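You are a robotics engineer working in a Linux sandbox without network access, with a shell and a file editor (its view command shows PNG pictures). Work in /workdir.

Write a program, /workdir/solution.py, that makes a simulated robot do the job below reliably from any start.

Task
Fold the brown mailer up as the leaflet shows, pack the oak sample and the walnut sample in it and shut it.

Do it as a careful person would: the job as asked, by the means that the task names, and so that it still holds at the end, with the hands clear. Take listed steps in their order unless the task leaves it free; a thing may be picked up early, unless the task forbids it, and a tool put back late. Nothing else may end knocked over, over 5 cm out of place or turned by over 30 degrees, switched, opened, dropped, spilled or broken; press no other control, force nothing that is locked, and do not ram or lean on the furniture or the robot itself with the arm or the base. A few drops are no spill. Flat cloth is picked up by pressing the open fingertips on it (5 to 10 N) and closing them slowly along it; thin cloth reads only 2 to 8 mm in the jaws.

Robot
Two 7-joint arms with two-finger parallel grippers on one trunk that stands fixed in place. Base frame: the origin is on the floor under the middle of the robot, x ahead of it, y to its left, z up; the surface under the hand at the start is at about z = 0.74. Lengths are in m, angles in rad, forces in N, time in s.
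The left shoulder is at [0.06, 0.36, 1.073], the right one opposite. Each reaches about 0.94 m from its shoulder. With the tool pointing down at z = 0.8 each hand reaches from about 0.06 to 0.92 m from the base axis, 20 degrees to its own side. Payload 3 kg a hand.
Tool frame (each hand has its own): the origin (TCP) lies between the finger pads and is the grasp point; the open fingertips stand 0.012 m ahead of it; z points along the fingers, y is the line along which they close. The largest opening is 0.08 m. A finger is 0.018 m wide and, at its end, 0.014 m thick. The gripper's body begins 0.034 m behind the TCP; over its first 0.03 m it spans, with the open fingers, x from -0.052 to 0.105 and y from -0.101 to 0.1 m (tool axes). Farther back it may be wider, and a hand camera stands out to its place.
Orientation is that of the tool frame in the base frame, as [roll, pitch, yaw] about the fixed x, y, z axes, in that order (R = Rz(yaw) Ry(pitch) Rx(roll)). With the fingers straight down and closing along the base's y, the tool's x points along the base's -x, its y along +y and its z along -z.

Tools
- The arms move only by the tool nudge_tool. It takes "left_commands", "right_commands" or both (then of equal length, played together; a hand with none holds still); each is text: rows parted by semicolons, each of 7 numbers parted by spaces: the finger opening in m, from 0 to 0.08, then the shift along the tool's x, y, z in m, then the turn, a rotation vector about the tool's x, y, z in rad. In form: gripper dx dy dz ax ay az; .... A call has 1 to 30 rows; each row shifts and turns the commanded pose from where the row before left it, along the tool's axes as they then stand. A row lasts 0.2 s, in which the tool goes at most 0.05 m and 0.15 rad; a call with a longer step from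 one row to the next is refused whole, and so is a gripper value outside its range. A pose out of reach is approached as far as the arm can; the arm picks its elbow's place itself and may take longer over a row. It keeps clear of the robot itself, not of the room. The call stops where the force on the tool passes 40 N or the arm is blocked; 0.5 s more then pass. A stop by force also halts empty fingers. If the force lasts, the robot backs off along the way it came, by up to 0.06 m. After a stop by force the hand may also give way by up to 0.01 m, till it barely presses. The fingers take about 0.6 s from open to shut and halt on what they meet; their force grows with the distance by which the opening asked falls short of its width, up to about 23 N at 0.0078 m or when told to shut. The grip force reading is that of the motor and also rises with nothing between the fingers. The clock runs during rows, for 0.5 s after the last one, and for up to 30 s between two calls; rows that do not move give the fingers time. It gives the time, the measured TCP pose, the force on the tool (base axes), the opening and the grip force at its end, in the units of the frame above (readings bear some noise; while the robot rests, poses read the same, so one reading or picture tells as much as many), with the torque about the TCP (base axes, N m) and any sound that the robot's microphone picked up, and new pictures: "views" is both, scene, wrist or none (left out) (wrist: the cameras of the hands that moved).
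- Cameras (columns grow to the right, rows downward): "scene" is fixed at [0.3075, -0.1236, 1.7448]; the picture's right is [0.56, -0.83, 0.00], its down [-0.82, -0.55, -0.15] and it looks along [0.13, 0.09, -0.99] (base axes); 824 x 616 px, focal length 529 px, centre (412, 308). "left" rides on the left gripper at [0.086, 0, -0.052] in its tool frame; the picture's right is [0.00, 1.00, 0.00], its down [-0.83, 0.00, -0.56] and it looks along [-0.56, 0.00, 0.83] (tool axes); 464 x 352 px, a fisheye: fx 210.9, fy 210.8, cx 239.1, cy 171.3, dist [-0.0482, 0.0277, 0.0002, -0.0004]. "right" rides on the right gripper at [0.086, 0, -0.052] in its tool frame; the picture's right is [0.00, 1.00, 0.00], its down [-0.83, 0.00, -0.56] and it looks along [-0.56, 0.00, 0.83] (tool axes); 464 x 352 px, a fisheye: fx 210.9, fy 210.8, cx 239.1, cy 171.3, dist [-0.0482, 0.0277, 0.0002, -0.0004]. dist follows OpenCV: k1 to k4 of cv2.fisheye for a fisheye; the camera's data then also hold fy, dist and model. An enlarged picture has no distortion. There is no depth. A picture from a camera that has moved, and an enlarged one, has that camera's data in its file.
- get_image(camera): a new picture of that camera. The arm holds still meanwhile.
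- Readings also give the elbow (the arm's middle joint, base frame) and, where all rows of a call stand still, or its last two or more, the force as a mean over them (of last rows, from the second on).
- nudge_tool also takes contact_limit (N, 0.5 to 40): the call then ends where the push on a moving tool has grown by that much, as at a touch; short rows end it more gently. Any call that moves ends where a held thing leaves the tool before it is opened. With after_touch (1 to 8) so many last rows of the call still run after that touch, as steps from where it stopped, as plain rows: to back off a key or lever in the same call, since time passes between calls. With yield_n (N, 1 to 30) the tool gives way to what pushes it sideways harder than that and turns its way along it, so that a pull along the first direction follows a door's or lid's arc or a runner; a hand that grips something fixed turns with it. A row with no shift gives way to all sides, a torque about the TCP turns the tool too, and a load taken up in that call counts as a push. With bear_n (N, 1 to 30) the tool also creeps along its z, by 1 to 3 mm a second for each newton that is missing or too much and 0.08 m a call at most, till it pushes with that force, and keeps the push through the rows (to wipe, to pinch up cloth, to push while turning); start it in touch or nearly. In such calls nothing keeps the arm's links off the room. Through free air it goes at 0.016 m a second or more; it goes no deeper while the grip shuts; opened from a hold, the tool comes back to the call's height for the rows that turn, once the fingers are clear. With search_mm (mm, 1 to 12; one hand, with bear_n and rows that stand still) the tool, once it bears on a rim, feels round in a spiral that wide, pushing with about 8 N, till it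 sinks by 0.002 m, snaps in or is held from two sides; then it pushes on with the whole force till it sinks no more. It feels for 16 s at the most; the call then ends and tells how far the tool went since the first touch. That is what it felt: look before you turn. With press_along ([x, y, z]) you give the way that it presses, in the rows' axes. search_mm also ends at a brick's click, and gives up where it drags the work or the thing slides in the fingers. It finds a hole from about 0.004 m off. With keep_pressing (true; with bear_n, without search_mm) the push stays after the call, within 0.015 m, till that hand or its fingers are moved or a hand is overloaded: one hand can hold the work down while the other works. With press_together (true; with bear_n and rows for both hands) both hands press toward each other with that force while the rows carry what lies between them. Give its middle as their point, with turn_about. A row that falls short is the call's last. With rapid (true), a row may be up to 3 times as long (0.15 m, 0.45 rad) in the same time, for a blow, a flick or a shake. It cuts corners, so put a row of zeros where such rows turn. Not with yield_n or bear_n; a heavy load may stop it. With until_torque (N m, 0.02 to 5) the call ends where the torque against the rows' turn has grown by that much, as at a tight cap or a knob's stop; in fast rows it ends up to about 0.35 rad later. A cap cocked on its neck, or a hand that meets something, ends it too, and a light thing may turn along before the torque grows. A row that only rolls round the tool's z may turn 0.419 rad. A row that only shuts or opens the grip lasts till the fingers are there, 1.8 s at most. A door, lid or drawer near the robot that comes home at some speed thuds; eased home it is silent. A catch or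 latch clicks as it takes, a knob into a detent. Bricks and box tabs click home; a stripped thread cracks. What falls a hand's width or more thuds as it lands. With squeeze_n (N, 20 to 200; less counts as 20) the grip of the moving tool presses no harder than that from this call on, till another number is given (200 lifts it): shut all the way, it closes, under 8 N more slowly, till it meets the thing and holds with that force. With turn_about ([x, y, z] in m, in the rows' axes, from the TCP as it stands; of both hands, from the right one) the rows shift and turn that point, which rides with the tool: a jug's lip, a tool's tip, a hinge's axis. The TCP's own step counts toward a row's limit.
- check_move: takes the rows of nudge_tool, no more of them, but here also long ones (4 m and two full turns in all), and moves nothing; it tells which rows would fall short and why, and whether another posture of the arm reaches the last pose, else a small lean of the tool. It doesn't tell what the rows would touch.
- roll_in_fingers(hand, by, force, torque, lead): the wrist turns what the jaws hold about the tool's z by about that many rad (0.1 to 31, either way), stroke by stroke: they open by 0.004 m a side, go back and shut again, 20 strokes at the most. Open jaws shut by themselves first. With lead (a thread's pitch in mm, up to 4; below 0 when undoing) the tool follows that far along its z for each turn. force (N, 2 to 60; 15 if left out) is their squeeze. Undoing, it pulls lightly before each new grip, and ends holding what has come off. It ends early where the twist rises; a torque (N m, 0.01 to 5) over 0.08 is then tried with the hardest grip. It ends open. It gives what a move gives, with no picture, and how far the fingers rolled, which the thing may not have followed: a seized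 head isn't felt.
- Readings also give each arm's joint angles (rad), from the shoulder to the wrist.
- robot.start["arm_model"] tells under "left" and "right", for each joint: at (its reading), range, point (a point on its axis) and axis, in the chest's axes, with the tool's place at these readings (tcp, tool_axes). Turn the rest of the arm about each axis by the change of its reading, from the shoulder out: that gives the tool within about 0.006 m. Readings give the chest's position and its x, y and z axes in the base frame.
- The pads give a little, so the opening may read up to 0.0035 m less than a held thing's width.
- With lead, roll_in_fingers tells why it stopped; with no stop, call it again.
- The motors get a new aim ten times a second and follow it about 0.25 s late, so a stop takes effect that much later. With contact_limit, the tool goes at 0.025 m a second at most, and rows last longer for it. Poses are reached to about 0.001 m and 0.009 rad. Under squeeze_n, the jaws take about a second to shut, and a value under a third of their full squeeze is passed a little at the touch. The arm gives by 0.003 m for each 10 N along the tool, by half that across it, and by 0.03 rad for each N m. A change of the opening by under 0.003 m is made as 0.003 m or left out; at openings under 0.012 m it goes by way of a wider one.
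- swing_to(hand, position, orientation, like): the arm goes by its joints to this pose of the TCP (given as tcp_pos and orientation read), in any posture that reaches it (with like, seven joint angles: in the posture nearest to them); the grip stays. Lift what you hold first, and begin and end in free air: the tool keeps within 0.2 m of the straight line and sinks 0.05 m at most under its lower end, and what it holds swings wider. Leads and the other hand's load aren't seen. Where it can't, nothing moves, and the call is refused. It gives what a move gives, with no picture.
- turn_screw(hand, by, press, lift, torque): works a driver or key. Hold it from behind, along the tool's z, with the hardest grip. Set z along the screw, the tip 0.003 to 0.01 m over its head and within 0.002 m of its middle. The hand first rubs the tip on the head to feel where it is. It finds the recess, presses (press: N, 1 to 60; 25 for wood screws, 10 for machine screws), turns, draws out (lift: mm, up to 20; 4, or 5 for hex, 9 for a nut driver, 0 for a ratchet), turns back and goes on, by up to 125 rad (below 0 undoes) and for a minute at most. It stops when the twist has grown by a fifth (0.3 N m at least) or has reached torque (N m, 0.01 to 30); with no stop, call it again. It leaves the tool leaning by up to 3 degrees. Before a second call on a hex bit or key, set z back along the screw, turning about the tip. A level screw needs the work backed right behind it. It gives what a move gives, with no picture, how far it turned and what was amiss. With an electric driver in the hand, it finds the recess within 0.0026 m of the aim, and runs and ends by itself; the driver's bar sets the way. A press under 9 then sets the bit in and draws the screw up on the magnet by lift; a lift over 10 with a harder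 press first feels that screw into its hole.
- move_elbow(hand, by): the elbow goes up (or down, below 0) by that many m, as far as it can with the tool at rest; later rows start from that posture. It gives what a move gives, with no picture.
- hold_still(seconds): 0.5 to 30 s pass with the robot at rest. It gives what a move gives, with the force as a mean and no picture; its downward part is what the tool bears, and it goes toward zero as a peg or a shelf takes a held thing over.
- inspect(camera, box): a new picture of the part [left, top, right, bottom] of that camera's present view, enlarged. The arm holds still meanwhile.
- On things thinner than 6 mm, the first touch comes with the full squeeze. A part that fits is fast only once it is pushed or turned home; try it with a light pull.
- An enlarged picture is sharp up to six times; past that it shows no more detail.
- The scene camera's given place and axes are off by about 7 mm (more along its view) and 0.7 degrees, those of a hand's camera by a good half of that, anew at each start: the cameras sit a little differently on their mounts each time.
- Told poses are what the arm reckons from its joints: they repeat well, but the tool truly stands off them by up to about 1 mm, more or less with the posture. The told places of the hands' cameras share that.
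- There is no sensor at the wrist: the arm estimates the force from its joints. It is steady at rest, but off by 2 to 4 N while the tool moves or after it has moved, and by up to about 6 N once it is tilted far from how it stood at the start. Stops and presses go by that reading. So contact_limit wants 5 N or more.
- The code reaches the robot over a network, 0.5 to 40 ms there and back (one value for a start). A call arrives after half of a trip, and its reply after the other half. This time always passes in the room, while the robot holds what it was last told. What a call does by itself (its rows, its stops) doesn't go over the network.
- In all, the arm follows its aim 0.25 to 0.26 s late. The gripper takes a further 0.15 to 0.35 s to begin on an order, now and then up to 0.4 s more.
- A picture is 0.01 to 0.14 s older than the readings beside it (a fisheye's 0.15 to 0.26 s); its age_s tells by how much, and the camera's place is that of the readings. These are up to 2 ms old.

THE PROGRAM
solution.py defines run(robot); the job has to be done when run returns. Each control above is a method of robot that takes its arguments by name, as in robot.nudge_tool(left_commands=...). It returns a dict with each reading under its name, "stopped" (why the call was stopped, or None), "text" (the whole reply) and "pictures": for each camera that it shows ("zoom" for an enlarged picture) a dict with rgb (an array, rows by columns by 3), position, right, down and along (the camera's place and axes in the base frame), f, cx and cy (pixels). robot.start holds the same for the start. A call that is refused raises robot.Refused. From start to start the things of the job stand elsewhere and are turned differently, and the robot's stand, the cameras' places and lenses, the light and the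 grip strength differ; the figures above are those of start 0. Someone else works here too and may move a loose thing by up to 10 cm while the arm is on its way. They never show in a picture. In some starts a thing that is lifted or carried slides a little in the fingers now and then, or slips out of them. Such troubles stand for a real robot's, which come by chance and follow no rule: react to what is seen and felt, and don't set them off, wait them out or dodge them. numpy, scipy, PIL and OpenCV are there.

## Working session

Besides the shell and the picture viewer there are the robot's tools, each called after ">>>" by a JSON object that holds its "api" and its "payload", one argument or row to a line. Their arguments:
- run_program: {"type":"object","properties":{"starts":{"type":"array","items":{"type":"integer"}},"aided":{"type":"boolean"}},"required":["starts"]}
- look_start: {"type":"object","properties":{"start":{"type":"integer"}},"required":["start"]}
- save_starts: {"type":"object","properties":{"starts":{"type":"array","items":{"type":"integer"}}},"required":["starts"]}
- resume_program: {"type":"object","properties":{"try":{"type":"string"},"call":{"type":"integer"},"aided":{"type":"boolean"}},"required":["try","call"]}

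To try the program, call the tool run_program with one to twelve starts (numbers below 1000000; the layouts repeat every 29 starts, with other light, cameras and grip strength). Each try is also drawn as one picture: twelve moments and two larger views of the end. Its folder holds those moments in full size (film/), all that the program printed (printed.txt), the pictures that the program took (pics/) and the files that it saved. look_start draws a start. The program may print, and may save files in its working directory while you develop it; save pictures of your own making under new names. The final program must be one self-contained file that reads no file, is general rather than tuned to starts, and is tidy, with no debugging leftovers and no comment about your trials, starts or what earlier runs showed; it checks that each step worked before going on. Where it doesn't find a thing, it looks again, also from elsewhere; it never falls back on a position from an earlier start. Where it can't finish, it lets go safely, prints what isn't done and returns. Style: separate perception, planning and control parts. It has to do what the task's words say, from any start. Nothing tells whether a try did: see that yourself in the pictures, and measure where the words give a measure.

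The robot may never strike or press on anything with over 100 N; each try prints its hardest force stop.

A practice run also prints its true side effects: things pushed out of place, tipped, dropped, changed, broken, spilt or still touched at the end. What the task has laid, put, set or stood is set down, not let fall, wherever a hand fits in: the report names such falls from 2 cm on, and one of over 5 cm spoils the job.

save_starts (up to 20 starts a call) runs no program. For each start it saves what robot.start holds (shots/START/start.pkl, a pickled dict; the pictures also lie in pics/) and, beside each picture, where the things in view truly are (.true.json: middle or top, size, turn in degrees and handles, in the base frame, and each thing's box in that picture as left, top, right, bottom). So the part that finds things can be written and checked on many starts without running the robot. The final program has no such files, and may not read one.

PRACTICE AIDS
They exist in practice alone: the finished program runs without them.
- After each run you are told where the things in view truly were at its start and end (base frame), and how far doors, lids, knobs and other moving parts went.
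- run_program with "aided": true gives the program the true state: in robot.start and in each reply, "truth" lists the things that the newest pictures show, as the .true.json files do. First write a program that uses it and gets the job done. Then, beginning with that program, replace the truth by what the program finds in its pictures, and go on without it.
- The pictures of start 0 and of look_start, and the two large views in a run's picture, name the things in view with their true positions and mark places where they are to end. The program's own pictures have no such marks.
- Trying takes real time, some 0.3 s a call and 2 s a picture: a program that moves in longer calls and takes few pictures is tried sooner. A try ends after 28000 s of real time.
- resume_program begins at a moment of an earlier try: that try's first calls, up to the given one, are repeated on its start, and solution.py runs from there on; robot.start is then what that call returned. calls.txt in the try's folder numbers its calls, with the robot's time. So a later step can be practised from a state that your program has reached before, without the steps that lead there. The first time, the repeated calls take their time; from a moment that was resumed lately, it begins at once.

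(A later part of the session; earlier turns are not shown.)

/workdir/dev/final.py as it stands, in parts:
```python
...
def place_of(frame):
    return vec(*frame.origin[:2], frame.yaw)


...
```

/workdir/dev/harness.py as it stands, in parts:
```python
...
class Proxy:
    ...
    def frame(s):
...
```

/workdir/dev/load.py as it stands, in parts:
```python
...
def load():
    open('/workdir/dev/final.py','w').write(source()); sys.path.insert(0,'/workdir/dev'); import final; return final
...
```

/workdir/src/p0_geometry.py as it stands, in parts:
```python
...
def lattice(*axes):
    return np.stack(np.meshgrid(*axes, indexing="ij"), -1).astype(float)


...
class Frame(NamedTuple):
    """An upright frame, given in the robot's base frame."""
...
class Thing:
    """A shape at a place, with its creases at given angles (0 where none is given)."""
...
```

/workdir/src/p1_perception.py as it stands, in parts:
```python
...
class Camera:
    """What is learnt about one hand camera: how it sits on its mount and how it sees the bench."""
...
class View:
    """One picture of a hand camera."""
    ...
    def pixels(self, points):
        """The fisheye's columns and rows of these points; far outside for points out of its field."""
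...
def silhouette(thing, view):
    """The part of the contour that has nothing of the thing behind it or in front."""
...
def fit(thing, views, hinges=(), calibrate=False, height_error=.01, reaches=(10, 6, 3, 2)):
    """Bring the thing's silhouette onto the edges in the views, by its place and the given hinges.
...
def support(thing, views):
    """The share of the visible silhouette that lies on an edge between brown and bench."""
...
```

```bash
cd /workdir; cat src/p6*.py
```

```text
# ======================================================================================
# The job
# ======================================================================================

ATTEMPTS = 4


def word(side):
    return "right" if side > 0 else "left"


def between(poses, parts):
    """The tuples of numbers from each of these to the next, in so many parts."""
    return [pose for a, b in zip(poses, poses[1:]) for pose in np.linspace(a, b, parts + 1)[1:]]


class Job:
    """The steps of the work. Each raises Trouble unless it sees or feels that it has worked."""

    def __init__(self, robot):
        self.scene = Scene(robot)
        self.hands = Hands(robot, self.scene)
        self.rig = self.hands.rig
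        self.bench = self.flat_place = self.box_place = None
        self.felt_bench = False
        self.loose = 2
        self.in_doubt = []

    def steps(self):
        yield "find the things", self.plan_places
        yield "make room on the bench", self.make_room
        yield "lay the blank in place", self.lay_blank
        yield "calibrate the cameras", self.calibrate
        yield "fold the front wall", self.fold_front_wall
        yield "raise the tuck flap's edge", self.raise_tuck
        yield "fold the back wall", self.fold_back_wall
        for side in (1, -1):
            yield f"fold the {word(side)} ears", partial(self.fold_ears, side)
        for side in (1, -1):
            yield f"roll the {word(side)} wall in", partial(self.roll_side_wall, side)
        yield "pack the first sample", partial(self.pack_sample, -30)
        yield "pack the second sample", partial(self.pack_sample, 30)
        for side in (1, -1):
            yield f"fold the {word(side)} wing", partial(self.fold_wing, side)
        yield "shut the lid", self.shut_lid

    def run(self):
        steps = list(self.steps())
        for index, (title, step) in enumerate(steps):
            if not self.attempt(title, step):
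                print("Not done:", "; ".join(title for title, _ in steps[index:]))
                return
        print("The samples are packed and the mailer is shut.")

    def attempt(self, title, step):
        for _ in range(ATTEMPTS):
            try:
                step()
                return True
            except Trouble as trouble:
                print(f"Could not {title}: {trouble}")
                self.recover()
        return False

    def recover(self):
        """Let go, get clear and see how things stand."""
        for _ in range(2):
            try:
                self.hands.back_off()
                views = self.survey(0)
                for hinge in self.in_doubt:
                    self.scene.read(views, hinge)
                return
            except Trouble as trouble:
                print(f"While getting clear: {trouble}")

    # ---------------------------------------------------------------- looking and checking

    def survey(self, samples, views=()):
        """Find the mailer and so many samples, from as many lookouts as that takes."""
        for ways in LOOKOUTS:
            self.hands.go_to(ways)
            views = [*views, *self.scene.look()]
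            if self.scene.find_mailer(views) and self.scene.find_samples(views, samples):
                return views
        raise Trouble("the mailer or a sample is nowhere to be seen")

    def look_again(self, tolerance=8):
        """With the hands about to touch it, see just where the mailer is."""
        before = self.scene.mailer.frame
        if not self.scene.follow_mailer(self.scene.look()) or before.distance(self.scene.mailer.frame) > tolerance:
            raise Trouble("the mailer has moved")

    def confirm(self, folds):
        """Stand clear, and see that each hinge has at least its angle: hinge -> (usual, least)."""
        self.hands.stand_clear()
        self.scene.expect({hinge: usual for hinge, (usual, _) in folds.items()})
        views = self.scene.look()
        self.scene.follow_mailer(views)
        angles = {hinge: self.scene.read(views, hinge) for hinge in folds}
        if not self.scene.follow_mailer(views):
            raise Trouble("the mailer does not look as it should")
        for hinge, (_, least) in folds.items():
            if angles[hinge] < least:
                raise Trouble(f"the {hinge} stands at {angles[hinge]:.0f} degrees")
        self.in_doubt = []

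    def calibrate(self):
        views = []
        for index, way in enumerate(CALIBRATION_POSES):
            if index:
                self.hands.move([way], [way.on_side(-1)])
            else:
                self.hands.enter(1, [way], [way.on_side(-1)], elbow=.4)
            views += self.scene.look()
        if not self.scene.follow_mailer(views, calibrate=True):
            raise Trouble("the mailer has moved")

    # ---------------------------------------------------------------- placing the work

    def plan_places(self):
        views = self.survey(self.loose, self.scene.first_views())
        self.scene.follow_mailer(views, calibrate=True)
        self.bench = Bench(views, [self.scene.mailer, *self.scene.samples])
        self.flat_place = choose_place(self.bench, self.scene.samples, FLAT_SITE)
        self.box_place = choose_place(self.bench, self.scene.samples, BOX_SITE)

    def is_near(self, place, distance, angle):
        off = place_of(self.scene.mailer.frame) - place
        return np.linalg.norm(off[:2]) < distance and abs(wrap(off[2])) < angle

    def route(self):
        return choose_route(self.bench, self.scene.samples, place_of(self.scene.mailer.frame), self.flat_place)

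    def make_room(self):
        """Set aside the samples that lie where the blank or the hands will go."""
        for _ in range(self.loose + 1):
            if len(self.scene.samples) < self.loose:
                self.survey(self.loose)
            work_area = (swept(BLANK, self.route()) | swept(FLAT_SITE.low, [self.flat_place])
                         | swept(BOX_SITE.low, np.linspace(self.flat_place, self.box_place, 8)))
            in_the_way = [sample for sample in self.scene.samples if sample_room(sample)[work_area].min() < 12]
            if not in_the_way:
                return
            sample = min(in_the_way, key=lambda found: found.frame.origin[1])
            others = [other for other in self.scene.samples if other is not sample]
            self.set_aside(sample, choose_parking(self.bench, sample, others, work_area))
        raise Trouble("a sample is still in the way")

    def set_aside(self, sample, spot):
        grip = self.pick_up(sample, 0)
        down = grip._replace(tip=spot + GRIP_HEIGHT * Z)
        self.rig.move({"right": [grip.up(8), grip.up(24), down.up(24)]}, step=20, carrying=True)
        self.set_down(down)
        self.scene.samples = []

    def lay_blank(self):
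        """Slide and turn the flat blank to its place, stroke by stroke."""
        for _ in range(8):
            if self.felt_bench and self.is_near(self.flat_place, 15, 4):
                return
            self.shove()
            self.survey(0)
        raise Trouble("the blank does not follow the fingers")

    def shove(self):
        shoulders = np.array([self.hands.arms[hand].pivots[0, :2] for hand in HANDS])
        corners, cameras, route = choose_stroke(self.route(), shoulders)

        def paths(places, clearance, z=0):
            return {hand: [frame_at(place, self.scene.height).out(nook_pose(corner, camera, clearance).up(z))
                           for place in places] for hand, corner, camera in zip(HANDS, corners, cameras)}

        for hand, path in paths(route[::10], 15).items():
            self.hands.swing(hand, path[0].up(250), path)
        self.rig.move(paths(route[:1], 15, 14))
        self.look_again()
        if not self.felt_bench:
            self.feel_bench(paths(route[:1], 15, -15))
        self.rig.move(paths(route[:1], 15), step=5)
        self.rig.move(paths(route, 3), step=9)
        self.scene.mailer = self.scene.mailer.at(frame_at(route[-1], self.scene.height))
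        self.rig.move(paths(route[-1:], 8), step=5)
        self.rig.move(paths(route[-1:], 8, 30), step=15)

    def feel_bench(self, paths):
        if not all(self.rig.feel(hand, path[0], 2) for hand, path in paths.items()):
            raise Trouble("the fingertips did not meet the bench")
        heights = [self.rig.measured(hand).tip[2] for hand in HANDS]
        if np.ptp(heights) > 2:
            raise Trouble("a fingertip came down on something")
        self.scene.set_height(np.mean(heights))
        self.felt_bench = True

    def keep_at(self, place):
        """Carry the mailer to this place by its front wall, unless it is about there."""
        if self.is_near(place, 22, 6):
            return
        grip = wall_grip(45, 33, 85, 0, 36)
        self.hands.enter(1, [grip.shifted(0, -45, 80), grip.shifted(0, -45, 50)], later=[grip])
        self.look_again()
        self.hands.move([grip.shifted(0, -4, 42), grip], step=15)
        self.hands.move([grip.grip(0)] * 4)
        start = place_of(self.scene.mailer.frame)
        way = vec(*(place - start)[:2], wrap(place[2] - start[2]))
        frames = [frame_at(start + share * way, self.scene.height) for share in (1 - cos(span(0, 180, 15))) / 2]
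        self.rig.move({"right": [frame.out(grip.grip(0)) for frame in frames]}, step=15, carrying=True)
        self.scene.mailer = self.scene.mailer.at(frames[-1])
        self.rig.release("right", grip.gap)
        self.hands.move([grip.shifted(0, -5, 42), grip.shifted(0, -50, 70)])
        self.hands.stand_clear()
        if not self.scene.follow_mailer(self.scene.look()):
            raise Trouble("the mailer did not come along")

    # ---------------------------------------------------------------- folding

    def fold_front_wall(self):
        if self.scene.mailer.angle("front wall") < 30:
            self.lay_blank()
        hands, start = self.hands, front_lip(0, -7)
        hands.enter(1, [start.up(40), start.up(9)], [BASE_HOLD.up(40), BASE_HOLD.up(9)],
                    [front_push(angle) for angle in (50, 100, 148)], elbow=.5)
        self.look_again()
        self.in_doubt = ["front wall"]
        hands.press(BASE_HOLD, 24)
        hands.move([start.up(2), start.up(-.8)], [None, hands.here(hands.holder).shifted(v=-2)], step=2)
        hands.move([front_lip(0, 4).up(-.8)], step=3)
        hands.move([front_lip(a, ramp(a, (0, 15), (4, 5.5))) for a in span(0, 33, 3)], step=3)
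        hands.move([*(front_lip(a, 3 + a / 15) for a in span(29, 13, 4)), front_lip(10, -7), front_push(0, -7).up(2)], step=4)
        hands.move([front_push(a, 5, ramp(a, (10, 50), (8, 6))) for a in span(10, 130, 5)], step=5)
        hands.move([front_push(a) for a in span(133, 148, 2)], step=3)
        self.rig.wait(7)
        hands.move([*(front_push(a, 3, 7) for a in span(130, 72, 15)), front_push(68, -8, 7)], step=12)
        hands.move(hold=[BASE_HOLD.up(20)])
        self.confirm({"front wall": (86, 74)})

    def raise_tuck(self):
        """Bend the tuck flap up a little, so that a finger can get under it."""
        self.keep_at(self.flat_place)
        hands, start, hold = self.hands, tuck_lip(0, -7), side_hold(60, 170, 60)
        hands.enter(-1, [start.shifted(0, -40, 100), start.shifted(0, -15, 40), start.up(9)], [hold.up(40), hold.up(9)],
                    elbow=.3)
        self.look_again()
        self.in_doubt = ["tuck flap"]
        hands.press(hold, 24)
        hands.move([start.up(2), start.up(-.8)], [None, hands.here(hands.holder).shifted(v=2)], step=2)
        hands.move([tuck_lip(0, 4).up(-.8)], step=3)
        hands.move([tuck_lip(a, ramp(a, (0, 15), (4, 5.5))) for a in span(0, 45, 3)], step=3)
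        end = tuck_lip(14, -7)
        hands.move([*(tuck_lip(a, 3 + a / 20) for a in span(41, 17, 4)), end], step=4)
        hands.move([end.up(20), end.shifted(0, -20, 80)], [hold.up(10), hold.up(90)])
        self.confirm({"tuck flap": (17, 9)})

    def fold_back_wall(self):
        self.keep_at(self.flat_place)
        hands, start, hold = self.hands, back_hook(0, -8), side_hold(175)
        hands.enter(-1, [start.shifted(0, -30, 100), start.up(45), start.up(9)], [hold.up(40), hold.up(9)],
                    [back_pinch(24), back_pinch(108), back_pinch(58), *map(back_push, (36, 100, 148))], elbow=.5)
        self.look_again()
        self.in_doubt = ["back wall", "lid", "tuck flap"]
        hands.press(hold, 27)
        hands.move([start], step=2)
        hands.move([back_hook(a, 2) for a in (0, 1, 2, 3, 5)], step=4)
        hands.move([back_hook(a, ramp(a, (5, 12), (2, 0)), ramp(a, (5, 20), (11, 15)), ramp(a, (7, 20), (36, 14)))
                    for a in (7, 9, 11, 13, 15, 18, 21, 24)], step=10)
        hands.move([back_pinch(24, 14)] + [back_pinch(24)] * 3)
        if self.rig.width(hands.worker) < 1:
            raise Trouble("the tuck flap is not between the jaws")
        hands.move([back_pinch(a) for a in span(27, 108, 4)], step=18)
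        hands.move([back_pinch(a) for a in span(100, 58, 7)], step=30)
        hands.move([back_pinch(58, 30)] * 3 + [back_pinch(58, 30).up(45)])
        hands.move([back_push(36, -20).up(80), back_push(36, -20)])
        hands.move([back_push(a) for a in span(40, 100, 5)], step=15)
        hands.move([back_push(a) for a in span(104, 132, 4)], step=12)
        hands.move([back_push(a) for a in span(134, 148, 2)], step=4)
        self.rig.wait(8)
        hands.move([*(back_push(a) for a in span(143, 84, 8)), back_push(84).shifted(0, 10, 50)], step=25)
        hands.move(hold=[hold.up(25)])
        self.scene.expect({"lid": 13, "tuck flap": 2})
        self.confirm({"back wall": (85, 70)})

    def fold_ears(self, side):
        self.keep_at(self.box_place)
        hands, start, hold = self.hands, back_ear(0).shifted(v=11), side_hold(172)
        hands.enter(side, [start.shifted(60, 0, 40), start.shifted(60, 0, 10)], [hold.up(40), hold.up(9)],
                    [*map(back_ear, (0, 45, 90, 146)), front_ear(0), front_ear(148)])
        self.look_again()
        self.in_doubt = [f"{word(side)} back ear", f"{word(side)} front ear"]
        hands.press(hold, 27)
        hands.move([start.shifted(25), start, *(back_ear(a) for a in span(0, 90, 7.5))], step=15)
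        hands.move([back_ear(a) for a in span(100, 146, 8)], step=10)
        self.rig.wait(6)
        start, turned = front_ear(0).shifted(v=-14), back_ear(90)
        hands.move([back_ear(130), back_ear(110), turned, turned.shifted(18), turned.shifted(18, -15, 50),
                    start.up(55), start, front_ear(0)], step=25)
        hands.move([front_ear(a) for a in span(7.5, 148, 7.5)], step=10)
        self.rig.wait(6)
        hands.move([*(front_ear(a) for a in span(135, 75, 15)), front_ear(75).shifted(15), front_ear(70).shifted(20, 0, 50)],
                   step=20)
        hands.move([front_ear(70).shifted(100, 0, 100)], [hold.up(20)])
        self.confirm({hinge: (83, 70) for hinge in self.in_doubt})

    def enter_at_wall(self, side, u, lean, work, later):
        """Bring the worker to the start of its path, and hold the front wall with the other hand."""
        grip = wall_grip(u, 37, 89, lean, 30).on_side(-1)
        near = grip.back(50).shifted(v=-45)
        self.hands.enter(side, work, [near.up(30), near], later)
        self.look_again()
        self.hands.take_wall(grip)

    def roll_side_wall(self, side):
        self.keep_at(self.box_place)
        hands, start = self.hands, side_lip(0, -8)
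        outer, top, inner = self.in_doubt = [f"{word(side)} {name}" for name in ("outer wall", "wall top", "inner wall")]
        later = [start, *map(side_lift, (15, 50, 90)), straddle(90, 23, 0)]
        if side > 0:
            self.enter_at_wall(side, 45, 22, [lid_nudge(115).up(45)], later)
            self.straighten_back_wall()
            hands.move([start.up(150), start.up(30), start.up(9)])
        else:
            self.enter_at_wall(side, 45, 22, [start.up(40), start.up(9)], later)
        hands.move([start.up(2), start.up(-.8)], step=2)
        hands.move([side_lip(0, 6).up(-.8)], step=3)
        hands.move([side_lip(a, ramp(a, (15, 50), (6, 2))) for a in span(0, 56, 3)], step=4)
        hands.move([*(side_lip(a, 1) for a in span(50, 26, 6)), side_lip(22, -10), side_lift(0).shifted(14)], step=6)
        hands.move([side_lift(a) for a in span(0, 40, 3)], step=7)
        hands.move([side_lift(a) for a in span(44, 90, 4)], step=12)
        self.scene.expect({outer: 72, top: 55, inner: 12})
        if self.scene.read(self.scene.look([hands.worker]), outer) < 50:
            raise Trouble("the side wall did not come up")
        hands.move([side_roll(a) for a in span(50, 90, 10)], step=10)
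        hands.move([straddle(78, 58, 60), straddle(78, 50, 60)], step=6)
        hands.move([straddle(96 - gap / 2, z, gap) for z, gap in ((46, 50), (40, 50), (35, 44), (30, 44), (26, 38), (22, 38))],
                   step=6)
        hands.move([straddle(95 - gap / 2, 22, gap) for gap in (30, 30, 22, 22, 14, 14)])
        self.seat_side_wall()
        hands.leave_wall()
        self.scene.expect({outer: 90, top: 81, inner: 99, "front wall": 89, "back wall": 88, "lid": 10,
                           f"{word(side)} front ear": 90, f"{word(side)} back ear": 90})
        self.confirm({})

    def straighten_back_wall(self):
        """Push the upright lid forward, so that the back ears lie level under the side walls."""
        self.hands.move([lid_nudge(115), lid_nudge(80)], step=20)
        self.hands.move([lid_nudge(42)], step=8)
        self.hands.move([lid_nudge(60), lid_nudge(70).up(45), lid_nudge(70).shifted(170, 0, 45)])

    def seat_side_wall(self):
        """Squeeze the double wall and push it down till both its tabs click home."""
        hands, z, clicks = self.hands, 23, self.rig.clicks
        hands.move([straddle(90, z, 0)] * 5)
        idle = self.rig.lift_force(hands.worker)
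        for _ in range(10):
            push = self.rig.lift_force(hands.worker) - idle
            if self.rig.clicks >= clicks + 2:
                break
            if push < 26 and z > 4:
                z -= min(3, (30 - push) / 3)
                hands.move([straddle(90, z, 0)], step=2)
            else:
                self.rig.wait(3)
        hands.move([straddle(90, 21, 0)], step=4)
        self.rig.release(hands.worker, 30)
        hands.move([straddle(90, 120, 30)])
        if self.rig.clicks < clicks + 2:
            raise Trouble("the tabs did not click")

    def fold_wing(self, side):
        self.keep_at(self.box_place)
        hands, start, wing = self.hands, wing_push(0, 22), f"{word(side)} wing"
        self.enter_at_wall(side, 5, 10, [start.back(50).up(30), start.back(50)], [*map(wing_push, (0, 90, 153))])
        self.in_doubt = [wing]
        hands.move([start.back(40), start, wing_push(0)], step=20)
        hands.move([wing_push(a) for a in span(4, 153, 5)], step=6)
        self.rig.wait(7)
        hands.move([*(wing_push(a) for a in span(147, 76, 8)), wing_push(76).back(45)], step=12)
        hands.leave_wall()
        self.confirm({wing: (89, 76)})

    def shut_lid(self):
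        self.keep_at(self.box_place)
        hands, start = self.hands, tuck_press(9, 0)
        hands.enter(1, [start.up(50), start.up(30), start.up(8)],
                    [BACK_STOP.shifted(*shift) for shift in ((-70, 30, 80), (-15, 20, 15), (0, 8, 0))],
                    [tuck_fork(35, 115, 0, 35), lid_press(69), lid_press(93)], elbow=.6)
        self.look_again()
        self.in_doubt = ["lid", "tuck flap"]
        hands.move(hold=[BACK_STOP], step=4)

        def crease(angle):
            return tuck_press(ramp(angle, (0, 8, 20, 70), (9, 12, 14, 16)), angle)

        hands.move([start.up(5), start.up(-1.5)], step=2)
        hands.move([crease(a).up(-1.5) for a in span(4, 118, 4)], step=6)
        self.rig.wait(5)
        hands.move([*(crease(a) for a in span(112, 58, 8)), crease(58).up(15)], step=12)
        forks = [(13, 68, 0, 50), (16, 76, 0, 48), (20, 88, 0, 46), (27, 100, 0, 42), (35, 115, 0, 35),
                 (45, 115, 11, 35), (55, 115, 21, 35), (61, 115, 27, 35), (68, 115, 32, 35)]
        hands.move([tuck_fork(*forks[0]).up(25), tuck_fork(*forks[0]).up(8)])
        hands.move([tuck_fork(*fork) for fork in between(forks, 3)], step=6)
        hands.move([lid_press(69, gap) for gap in (42, 48, 54, 60, 66, 66)])
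        hands.move([lid_press(a) for a in span(71, 93, 2)], step=4)
        self.rig.wait(5)
        hands.move([lid_press(90).up(10), lid_press(90).up(150)], [BACK_STOP.shifted(v=10), BACK_STOP.shifted(-100, 40, 100)],
                   step=20)
        self.scene.expect({"tuck flap": 89})
        self.confirm({"lid": (91, 84)})

    # ---------------------------------------------------------------- the samples

    def pick_up(self, sample, offset):
        """Shut the right hand's jaws on a sample, and give that pose."""
        grip = sample_grip(sample.frame, offset)
        self.hands.assign(1)
        self.hands.swing("right", grip.up(SAFE_HEIGHT - 40), [grip], .5)
        self.scene.samples = []
        for z in (110, 45, 16):
            self.rig.move({"right": [grip.up(z)]}, step=30)
            before, sample = sample, follow(sample.at(self.on_bench(sample.frame)), self.scene.look(["right"]))
            if not sample or before.frame.distance(sample.frame) > 12:
                raise Trouble("the sample has moved")
            grip = sample_grip(sample.frame, offset)
        self.rig.move({"right": [grip.up(16)]})
        if self.rig.feel("right", grip, 5):
            raise Trouble("a finger came down on something")
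        self.rig.set_gap("right", 0)
        if not 46 < self.rig.width("right") < 52:
            raise Trouble("the sample is not between the jaws")
        return grip.grip(0)

    def on_bench(self, frame):
        return Frame(vec(*frame.origin[:2], self.scene.height), frame.yaw)

    def set_down(self, way):
        self.rig.feel("right", way, 5, carrying=True)
        self.rig.release("right", 64)
        self.rig.move({"right": [self.rig.aim["right"].up(30)]}, step=15)

    def pack_sample(self, u):
        self.keep_at(self.box_place)
        hands = self.hands
        self.survey(self.loose)
        grip = self.pick_up(min(self.scene.samples, key=lambda sample: sample.frame.distance(self.scene.mailer.frame)),
                            GRIP_OFFSET)
        self.rig.move({"right": [grip.up(8), grip.up(34)]}, step=15, carrying=True)
        hands.move([sample_carry(max(hands.here("right").tip[0], 230), -50, 40), sample_carry(215, -50, 40)],
                   step=25, carrying=True)
        self.look_again()
        hands.move([sample_carry(190, -70, 92), sample_carry(u, -70, 92), sample_carry(u, -25, 82)], step=30, carrying=True)
        if self.rig.feel("right", hands.placed(sample_carry(u, -25, 24)), 6, carrying=True):
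            raise Trouble("the sample met the mailer's rim")
        hands.move([sample_carry(u, -17, 22.5)], step=8, carrying=True)
        self.rig.release("right", 56)
        self.loose -= 1
        hands.move([sample_carry(u, -22, 70, 56), sample_carry(u, -70, 130, 56)], step=25)
        self.confirm({})


def run(robot):
    Job(robot).run()
```

```bash
cd /workdir; ls runs/086_start11/; cat runs/086_start11/printed.txt | cut -c1-220; cat > dev/lk.py <<'EOF'
import sys,pickle,glob,numpy as np,cv2
sys.path.insert(0,'/workdir/dev'); import load; F=load.load()
def get(path,fresh=False):
    D=pickle.load(open(path,'rb')); views=[]
    for pic,m,t in D['views']:
        c=F.Camera(); c.mount=np.zeros(6) if fresh else m.copy(); c.tint=t.copy(); views.append(F.View(pic,c))
    D['V']=views; D['E']=F.Thing(F.MAILER,F.Frame(*D['est'][0]),D['est'][1])
    if D['frame']: D['T']=F.Thing(F.MAILER,F.Frame(*D['frame']),D['angles'])
    return D
def draw(things,views,name='/tmp/d.png',sc=2,cols=2):
    ims=[]
    for v in views:
        im=cv2.resize(np.ascontiguousarray(v.picture['rgb'][...,::-1]),None,fx=sc,fy=sc,interpolation=cv2.INTER_CUBIC)
        for t,col in zip(things,[(0,0,255),(255,255,0),(255,0,255),(0,255,255)]):
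            _,p,s=F.silhouette(t,v)
            for q in v.pixels(p): cv2.circle(im,(int((q[0]+.5)*sc),int((q[1]+.5)*sc)),1,col,-1)
        ims.append(im)
    while len(ims)%cols: ims.append(ims[0]*0)
    cv2.imwrite(name,np.vstack([np.hstack(ims[i:i+cols]) for i in range(0,len(ims),cols)]))
EOF
python3 - <<'EOF'
import sys; sys.path.insert(0,'/workdir/dev')
from lk import *
D=get('runs/086_start11/look_103.pkl')
f=F.fit(D['E'],D['V'])
print(F.place_of(D['E'].frame),F.place_of(D['T'].frame),F.place_of(f.frame),F.support(f,D['V']),[v.camera.mount for v in D['V']],D['E'].frame.origin)
draw([D['E'],f],D['V'])
EOF
```

```text
calls.txt
film
film.png
look_006.pkl
look_010.pkl
look_013.pkl
look_016.pkl
look_028.pkl
look_032.pkl
look_035.pkl
look_041.pkl
look_044.pkl
look_049.pkl
look_053.pkl
look_056.pkl
look_059.pkl
look_066.pkl
look_069.pkl
look_074.pkl
look_078.pkl
look_081.pkl
look_084.pkl
look_097.pkl
look_103.pkl
look_111.pkl
look_117.pkl
look_125.pkl
look_131.pkl
look_139.pkl
look_145.pkl
look_153.pkl
pics
printed.txt
solution.py
state_006.pkl
state_097.pkl
   follow 6 True sup 0.98 err [-3.8  0.3 -0.3] -0.0
find the things n6 t5 real9 True at [591.8 179.3  25.1] err [-3.8  0.3 -0.3] -0.0 | 
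   places [470. 120. -84.] [520.  60. -92.] [array([455.7, -60.6,  16. ]), array([653.8, -43.1, 168.8])]
Could not make room on the bench: the sample has moved
Could not make room on the bench: the sample has moved
make room on the bench n97 t103 real131 True at [591.4 179.2  25.2] err [-4.1  0.4 -0.3] 0.0 | 
   follow 103 False sup 0.44 err [-4.1  0.4 -0.3] 0.0
Could not lay the blank in place: the mailer has moved
   follow 117 False sup 0.50 err [-3.8  0.5 -0.3] 0.0
Could not lay the blank in place: the mailer has moved
   follow 131 False sup 0.45 err [-4.   0.6 -0.3] 0.0
Could not lay the blank in place: the mailer has moved
   follow 145 False sup 0.46 err [-3.9  0.3 -0.3] 0.0
Could not lay the blank in place: the mailer has moved
lay the blank in place n153 t187 real224 False at [591.5 179.2  25.2] err [-4.1  0.4 -0.3] -0.0 | 
Not done: lay the blank in place; calibrate the cameras; fold the front wall; raise the tuck flap's edge; fold the back wall; fold the right ears; fold the left ears; roll the right wall in; roll the left wall in; pack t
[591.43 179.24  25.17] [595.28 180.58  25.15] [590.77 179.92  24.75] 0.5208333333333334 [array([-4.84,  2.87,  4.27, -0.01, -0.  , -0.  ]), array([ 5.03, -0.62, -1.48, -0.  , -0.  ,  0.  ])] [591.43 179.24 740.  ]
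```

View /tmp/d.png

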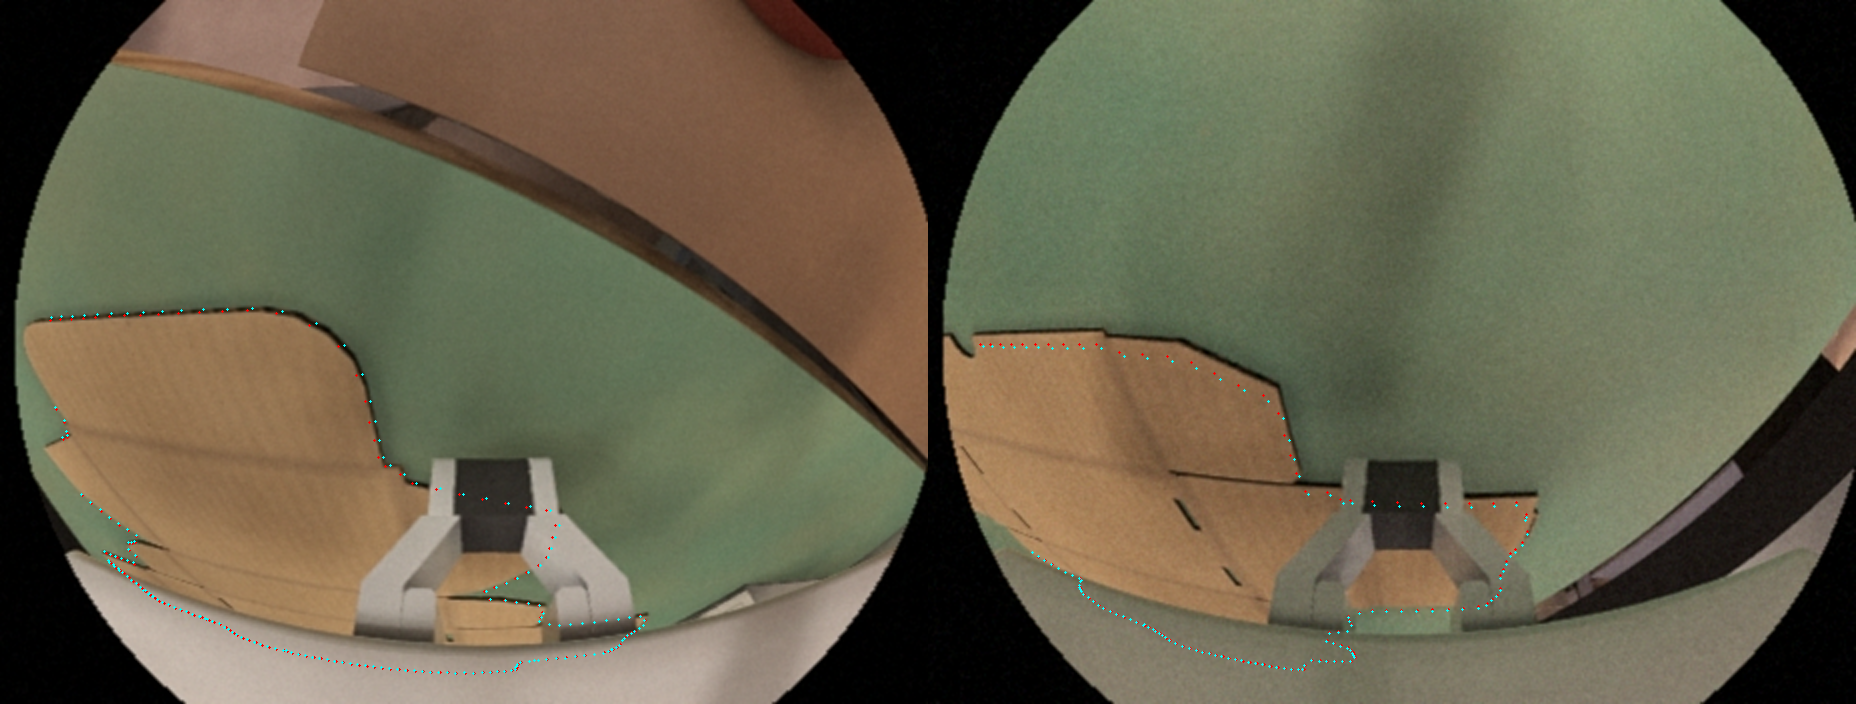

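```bash
cd /workdir; python3 - <<'EOF'
import sys; sys.path.insert(0,'/workdir/dev')
from lk import *
ims=[]
for n in ('103','097'):
  D=get(f'runs/086_start11/look_{n}.pkl',True)
  for v in D['V']:
    p=v.picture; C=np.array([[0,1,0],[-.83,0,-.56],[-.56,0,.83]]).T; R=v.told_axes@np.linalg.inv(C); tcp=v.eye-R@[86,0,-52]; tip=tcp+12*R[:,2]
    G=F.lattice([9],np.arange(-90,90,.25),np.arange(20,-60,-.25))[0].transpose(1,0,2)
    px=v.pixels(tip+G@R.T).astype(np.float32); im=cv2.remap(np.ascontiguousarray(p['rgb'][...,::-1]),px,None,cv2.INTER_LINEAR)
    for y in range(-90,90,10): cv2.line(im,((y+90)*4,0),((y+90)*4,320),(255,255,255) if y==0 else (80,80,255),1)
    for z in range(-60,20,10): cv2.line(im,(0,(20-z)*4),(720,(20-z)*4),(255,255,255) if z==0 else (80,80,255),1)
    ims.append(im); print(p.keys())
cv2.imwrite('/tmp/d.png',np.vstack([np.hstack(ims[:2]),np.hstack(ims[2:])]))
EOF
python3 - <<'EOF'
import pickle
for s in (0,1,2,3,4):
    S=pickle.load(open(f'/workdir/shots/{s}/start.pkl','rb'))
    import numpy as np
    from scipy.spatial.transform import Rotation
    for h in ('left','right'):
        R=Rotation.from_euler('xyz',S[h+'_orientation']).as_matrix(); p=S['pictures'][h]
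        print(s,h,np.round((np.array(p['position'])-S[h+'_tcp_pos'])@R*1e3,1),np.round(np.array(p['along'])@R,3),p['f'],p['cx'],p['cy'],S['chest position'])
EOF
```

```text
dict_keys(['position', 'right', 'down', 'along', 'f', 'cx', 'cy', 'fy', 'dist', 'model', 'age_s', 'rgb'])
dict_keys(['position', 'right', 'down', 'along', 'f', 'cx', 'cy', 'fy', 'dist', 'model', 'age_s', 'rgb'])
dict_keys(['position', 'right', 'down', 'along', 'f', 'cx', 'cy', 'fy', 'dist', 'model', 'age_s', 'rgb'])
dict_keys(['position', 'right', 'down', 'along', 'f', 'cx', 'cy', 'fy', 'dist', 'model', 'age_s', 'rgb'])
0 left [ 86.2   0.4 -52.1] [-0.564  0.001  0.826] 210.9 239.1 171.3 [0.0001, -0.0, 1.073]
0 right [ 85.4   1.4 -52.1] [-0.564  0.001  0.826] 210.9 239.1 171.3 [0.0001, -0.0, 1.073]
1 left [ 86.5  -0.6 -51.9] [-0.563 -0.     0.827] 210.9 239.1 171.3 [0.0, -0.0001, 1.073]
1 right [ 86.3  -1.8 -52.1] [-0.562 -0.001  0.827] 210.9 239.1 171.3 [0.0, -0.0001, 1.073]
2 left [ 86.1   0.5 -52. ] [-0.562  0.     0.827] 210.9 239.1 171.3 [-0.0001, -0.0, 1.073]
2 right [ 86.2   1.8 -52.3] [-0.561  0.     0.828] 210.9 239.1 171.3 [-0.0001, -0.0, 1.073]
3 left [ 86.5  -0.7 -52.2] [-0.563 -0.     0.827] 210.9 239.1 171.3 [0.0001, 0.0001, 1.0729]
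3 right [ 86.4  -2.1 -52.4] [-0.563  0.001  0.827] 210.9 239.1 171.3 [0.0001, 0.0001, 1.0729]
4 left [ 87.2  -0.4 -51.9] [-0.562  0.001  0.827] 210.9 239.1 171.3 [-0.0, -0.0001, 1.0729]
4 right [ 87.8  -1.4 -52.4] [-0.563  0.001  0.827] 210.9 239.1 171.3 [-0.0, -0.0001, 1.0729]
```

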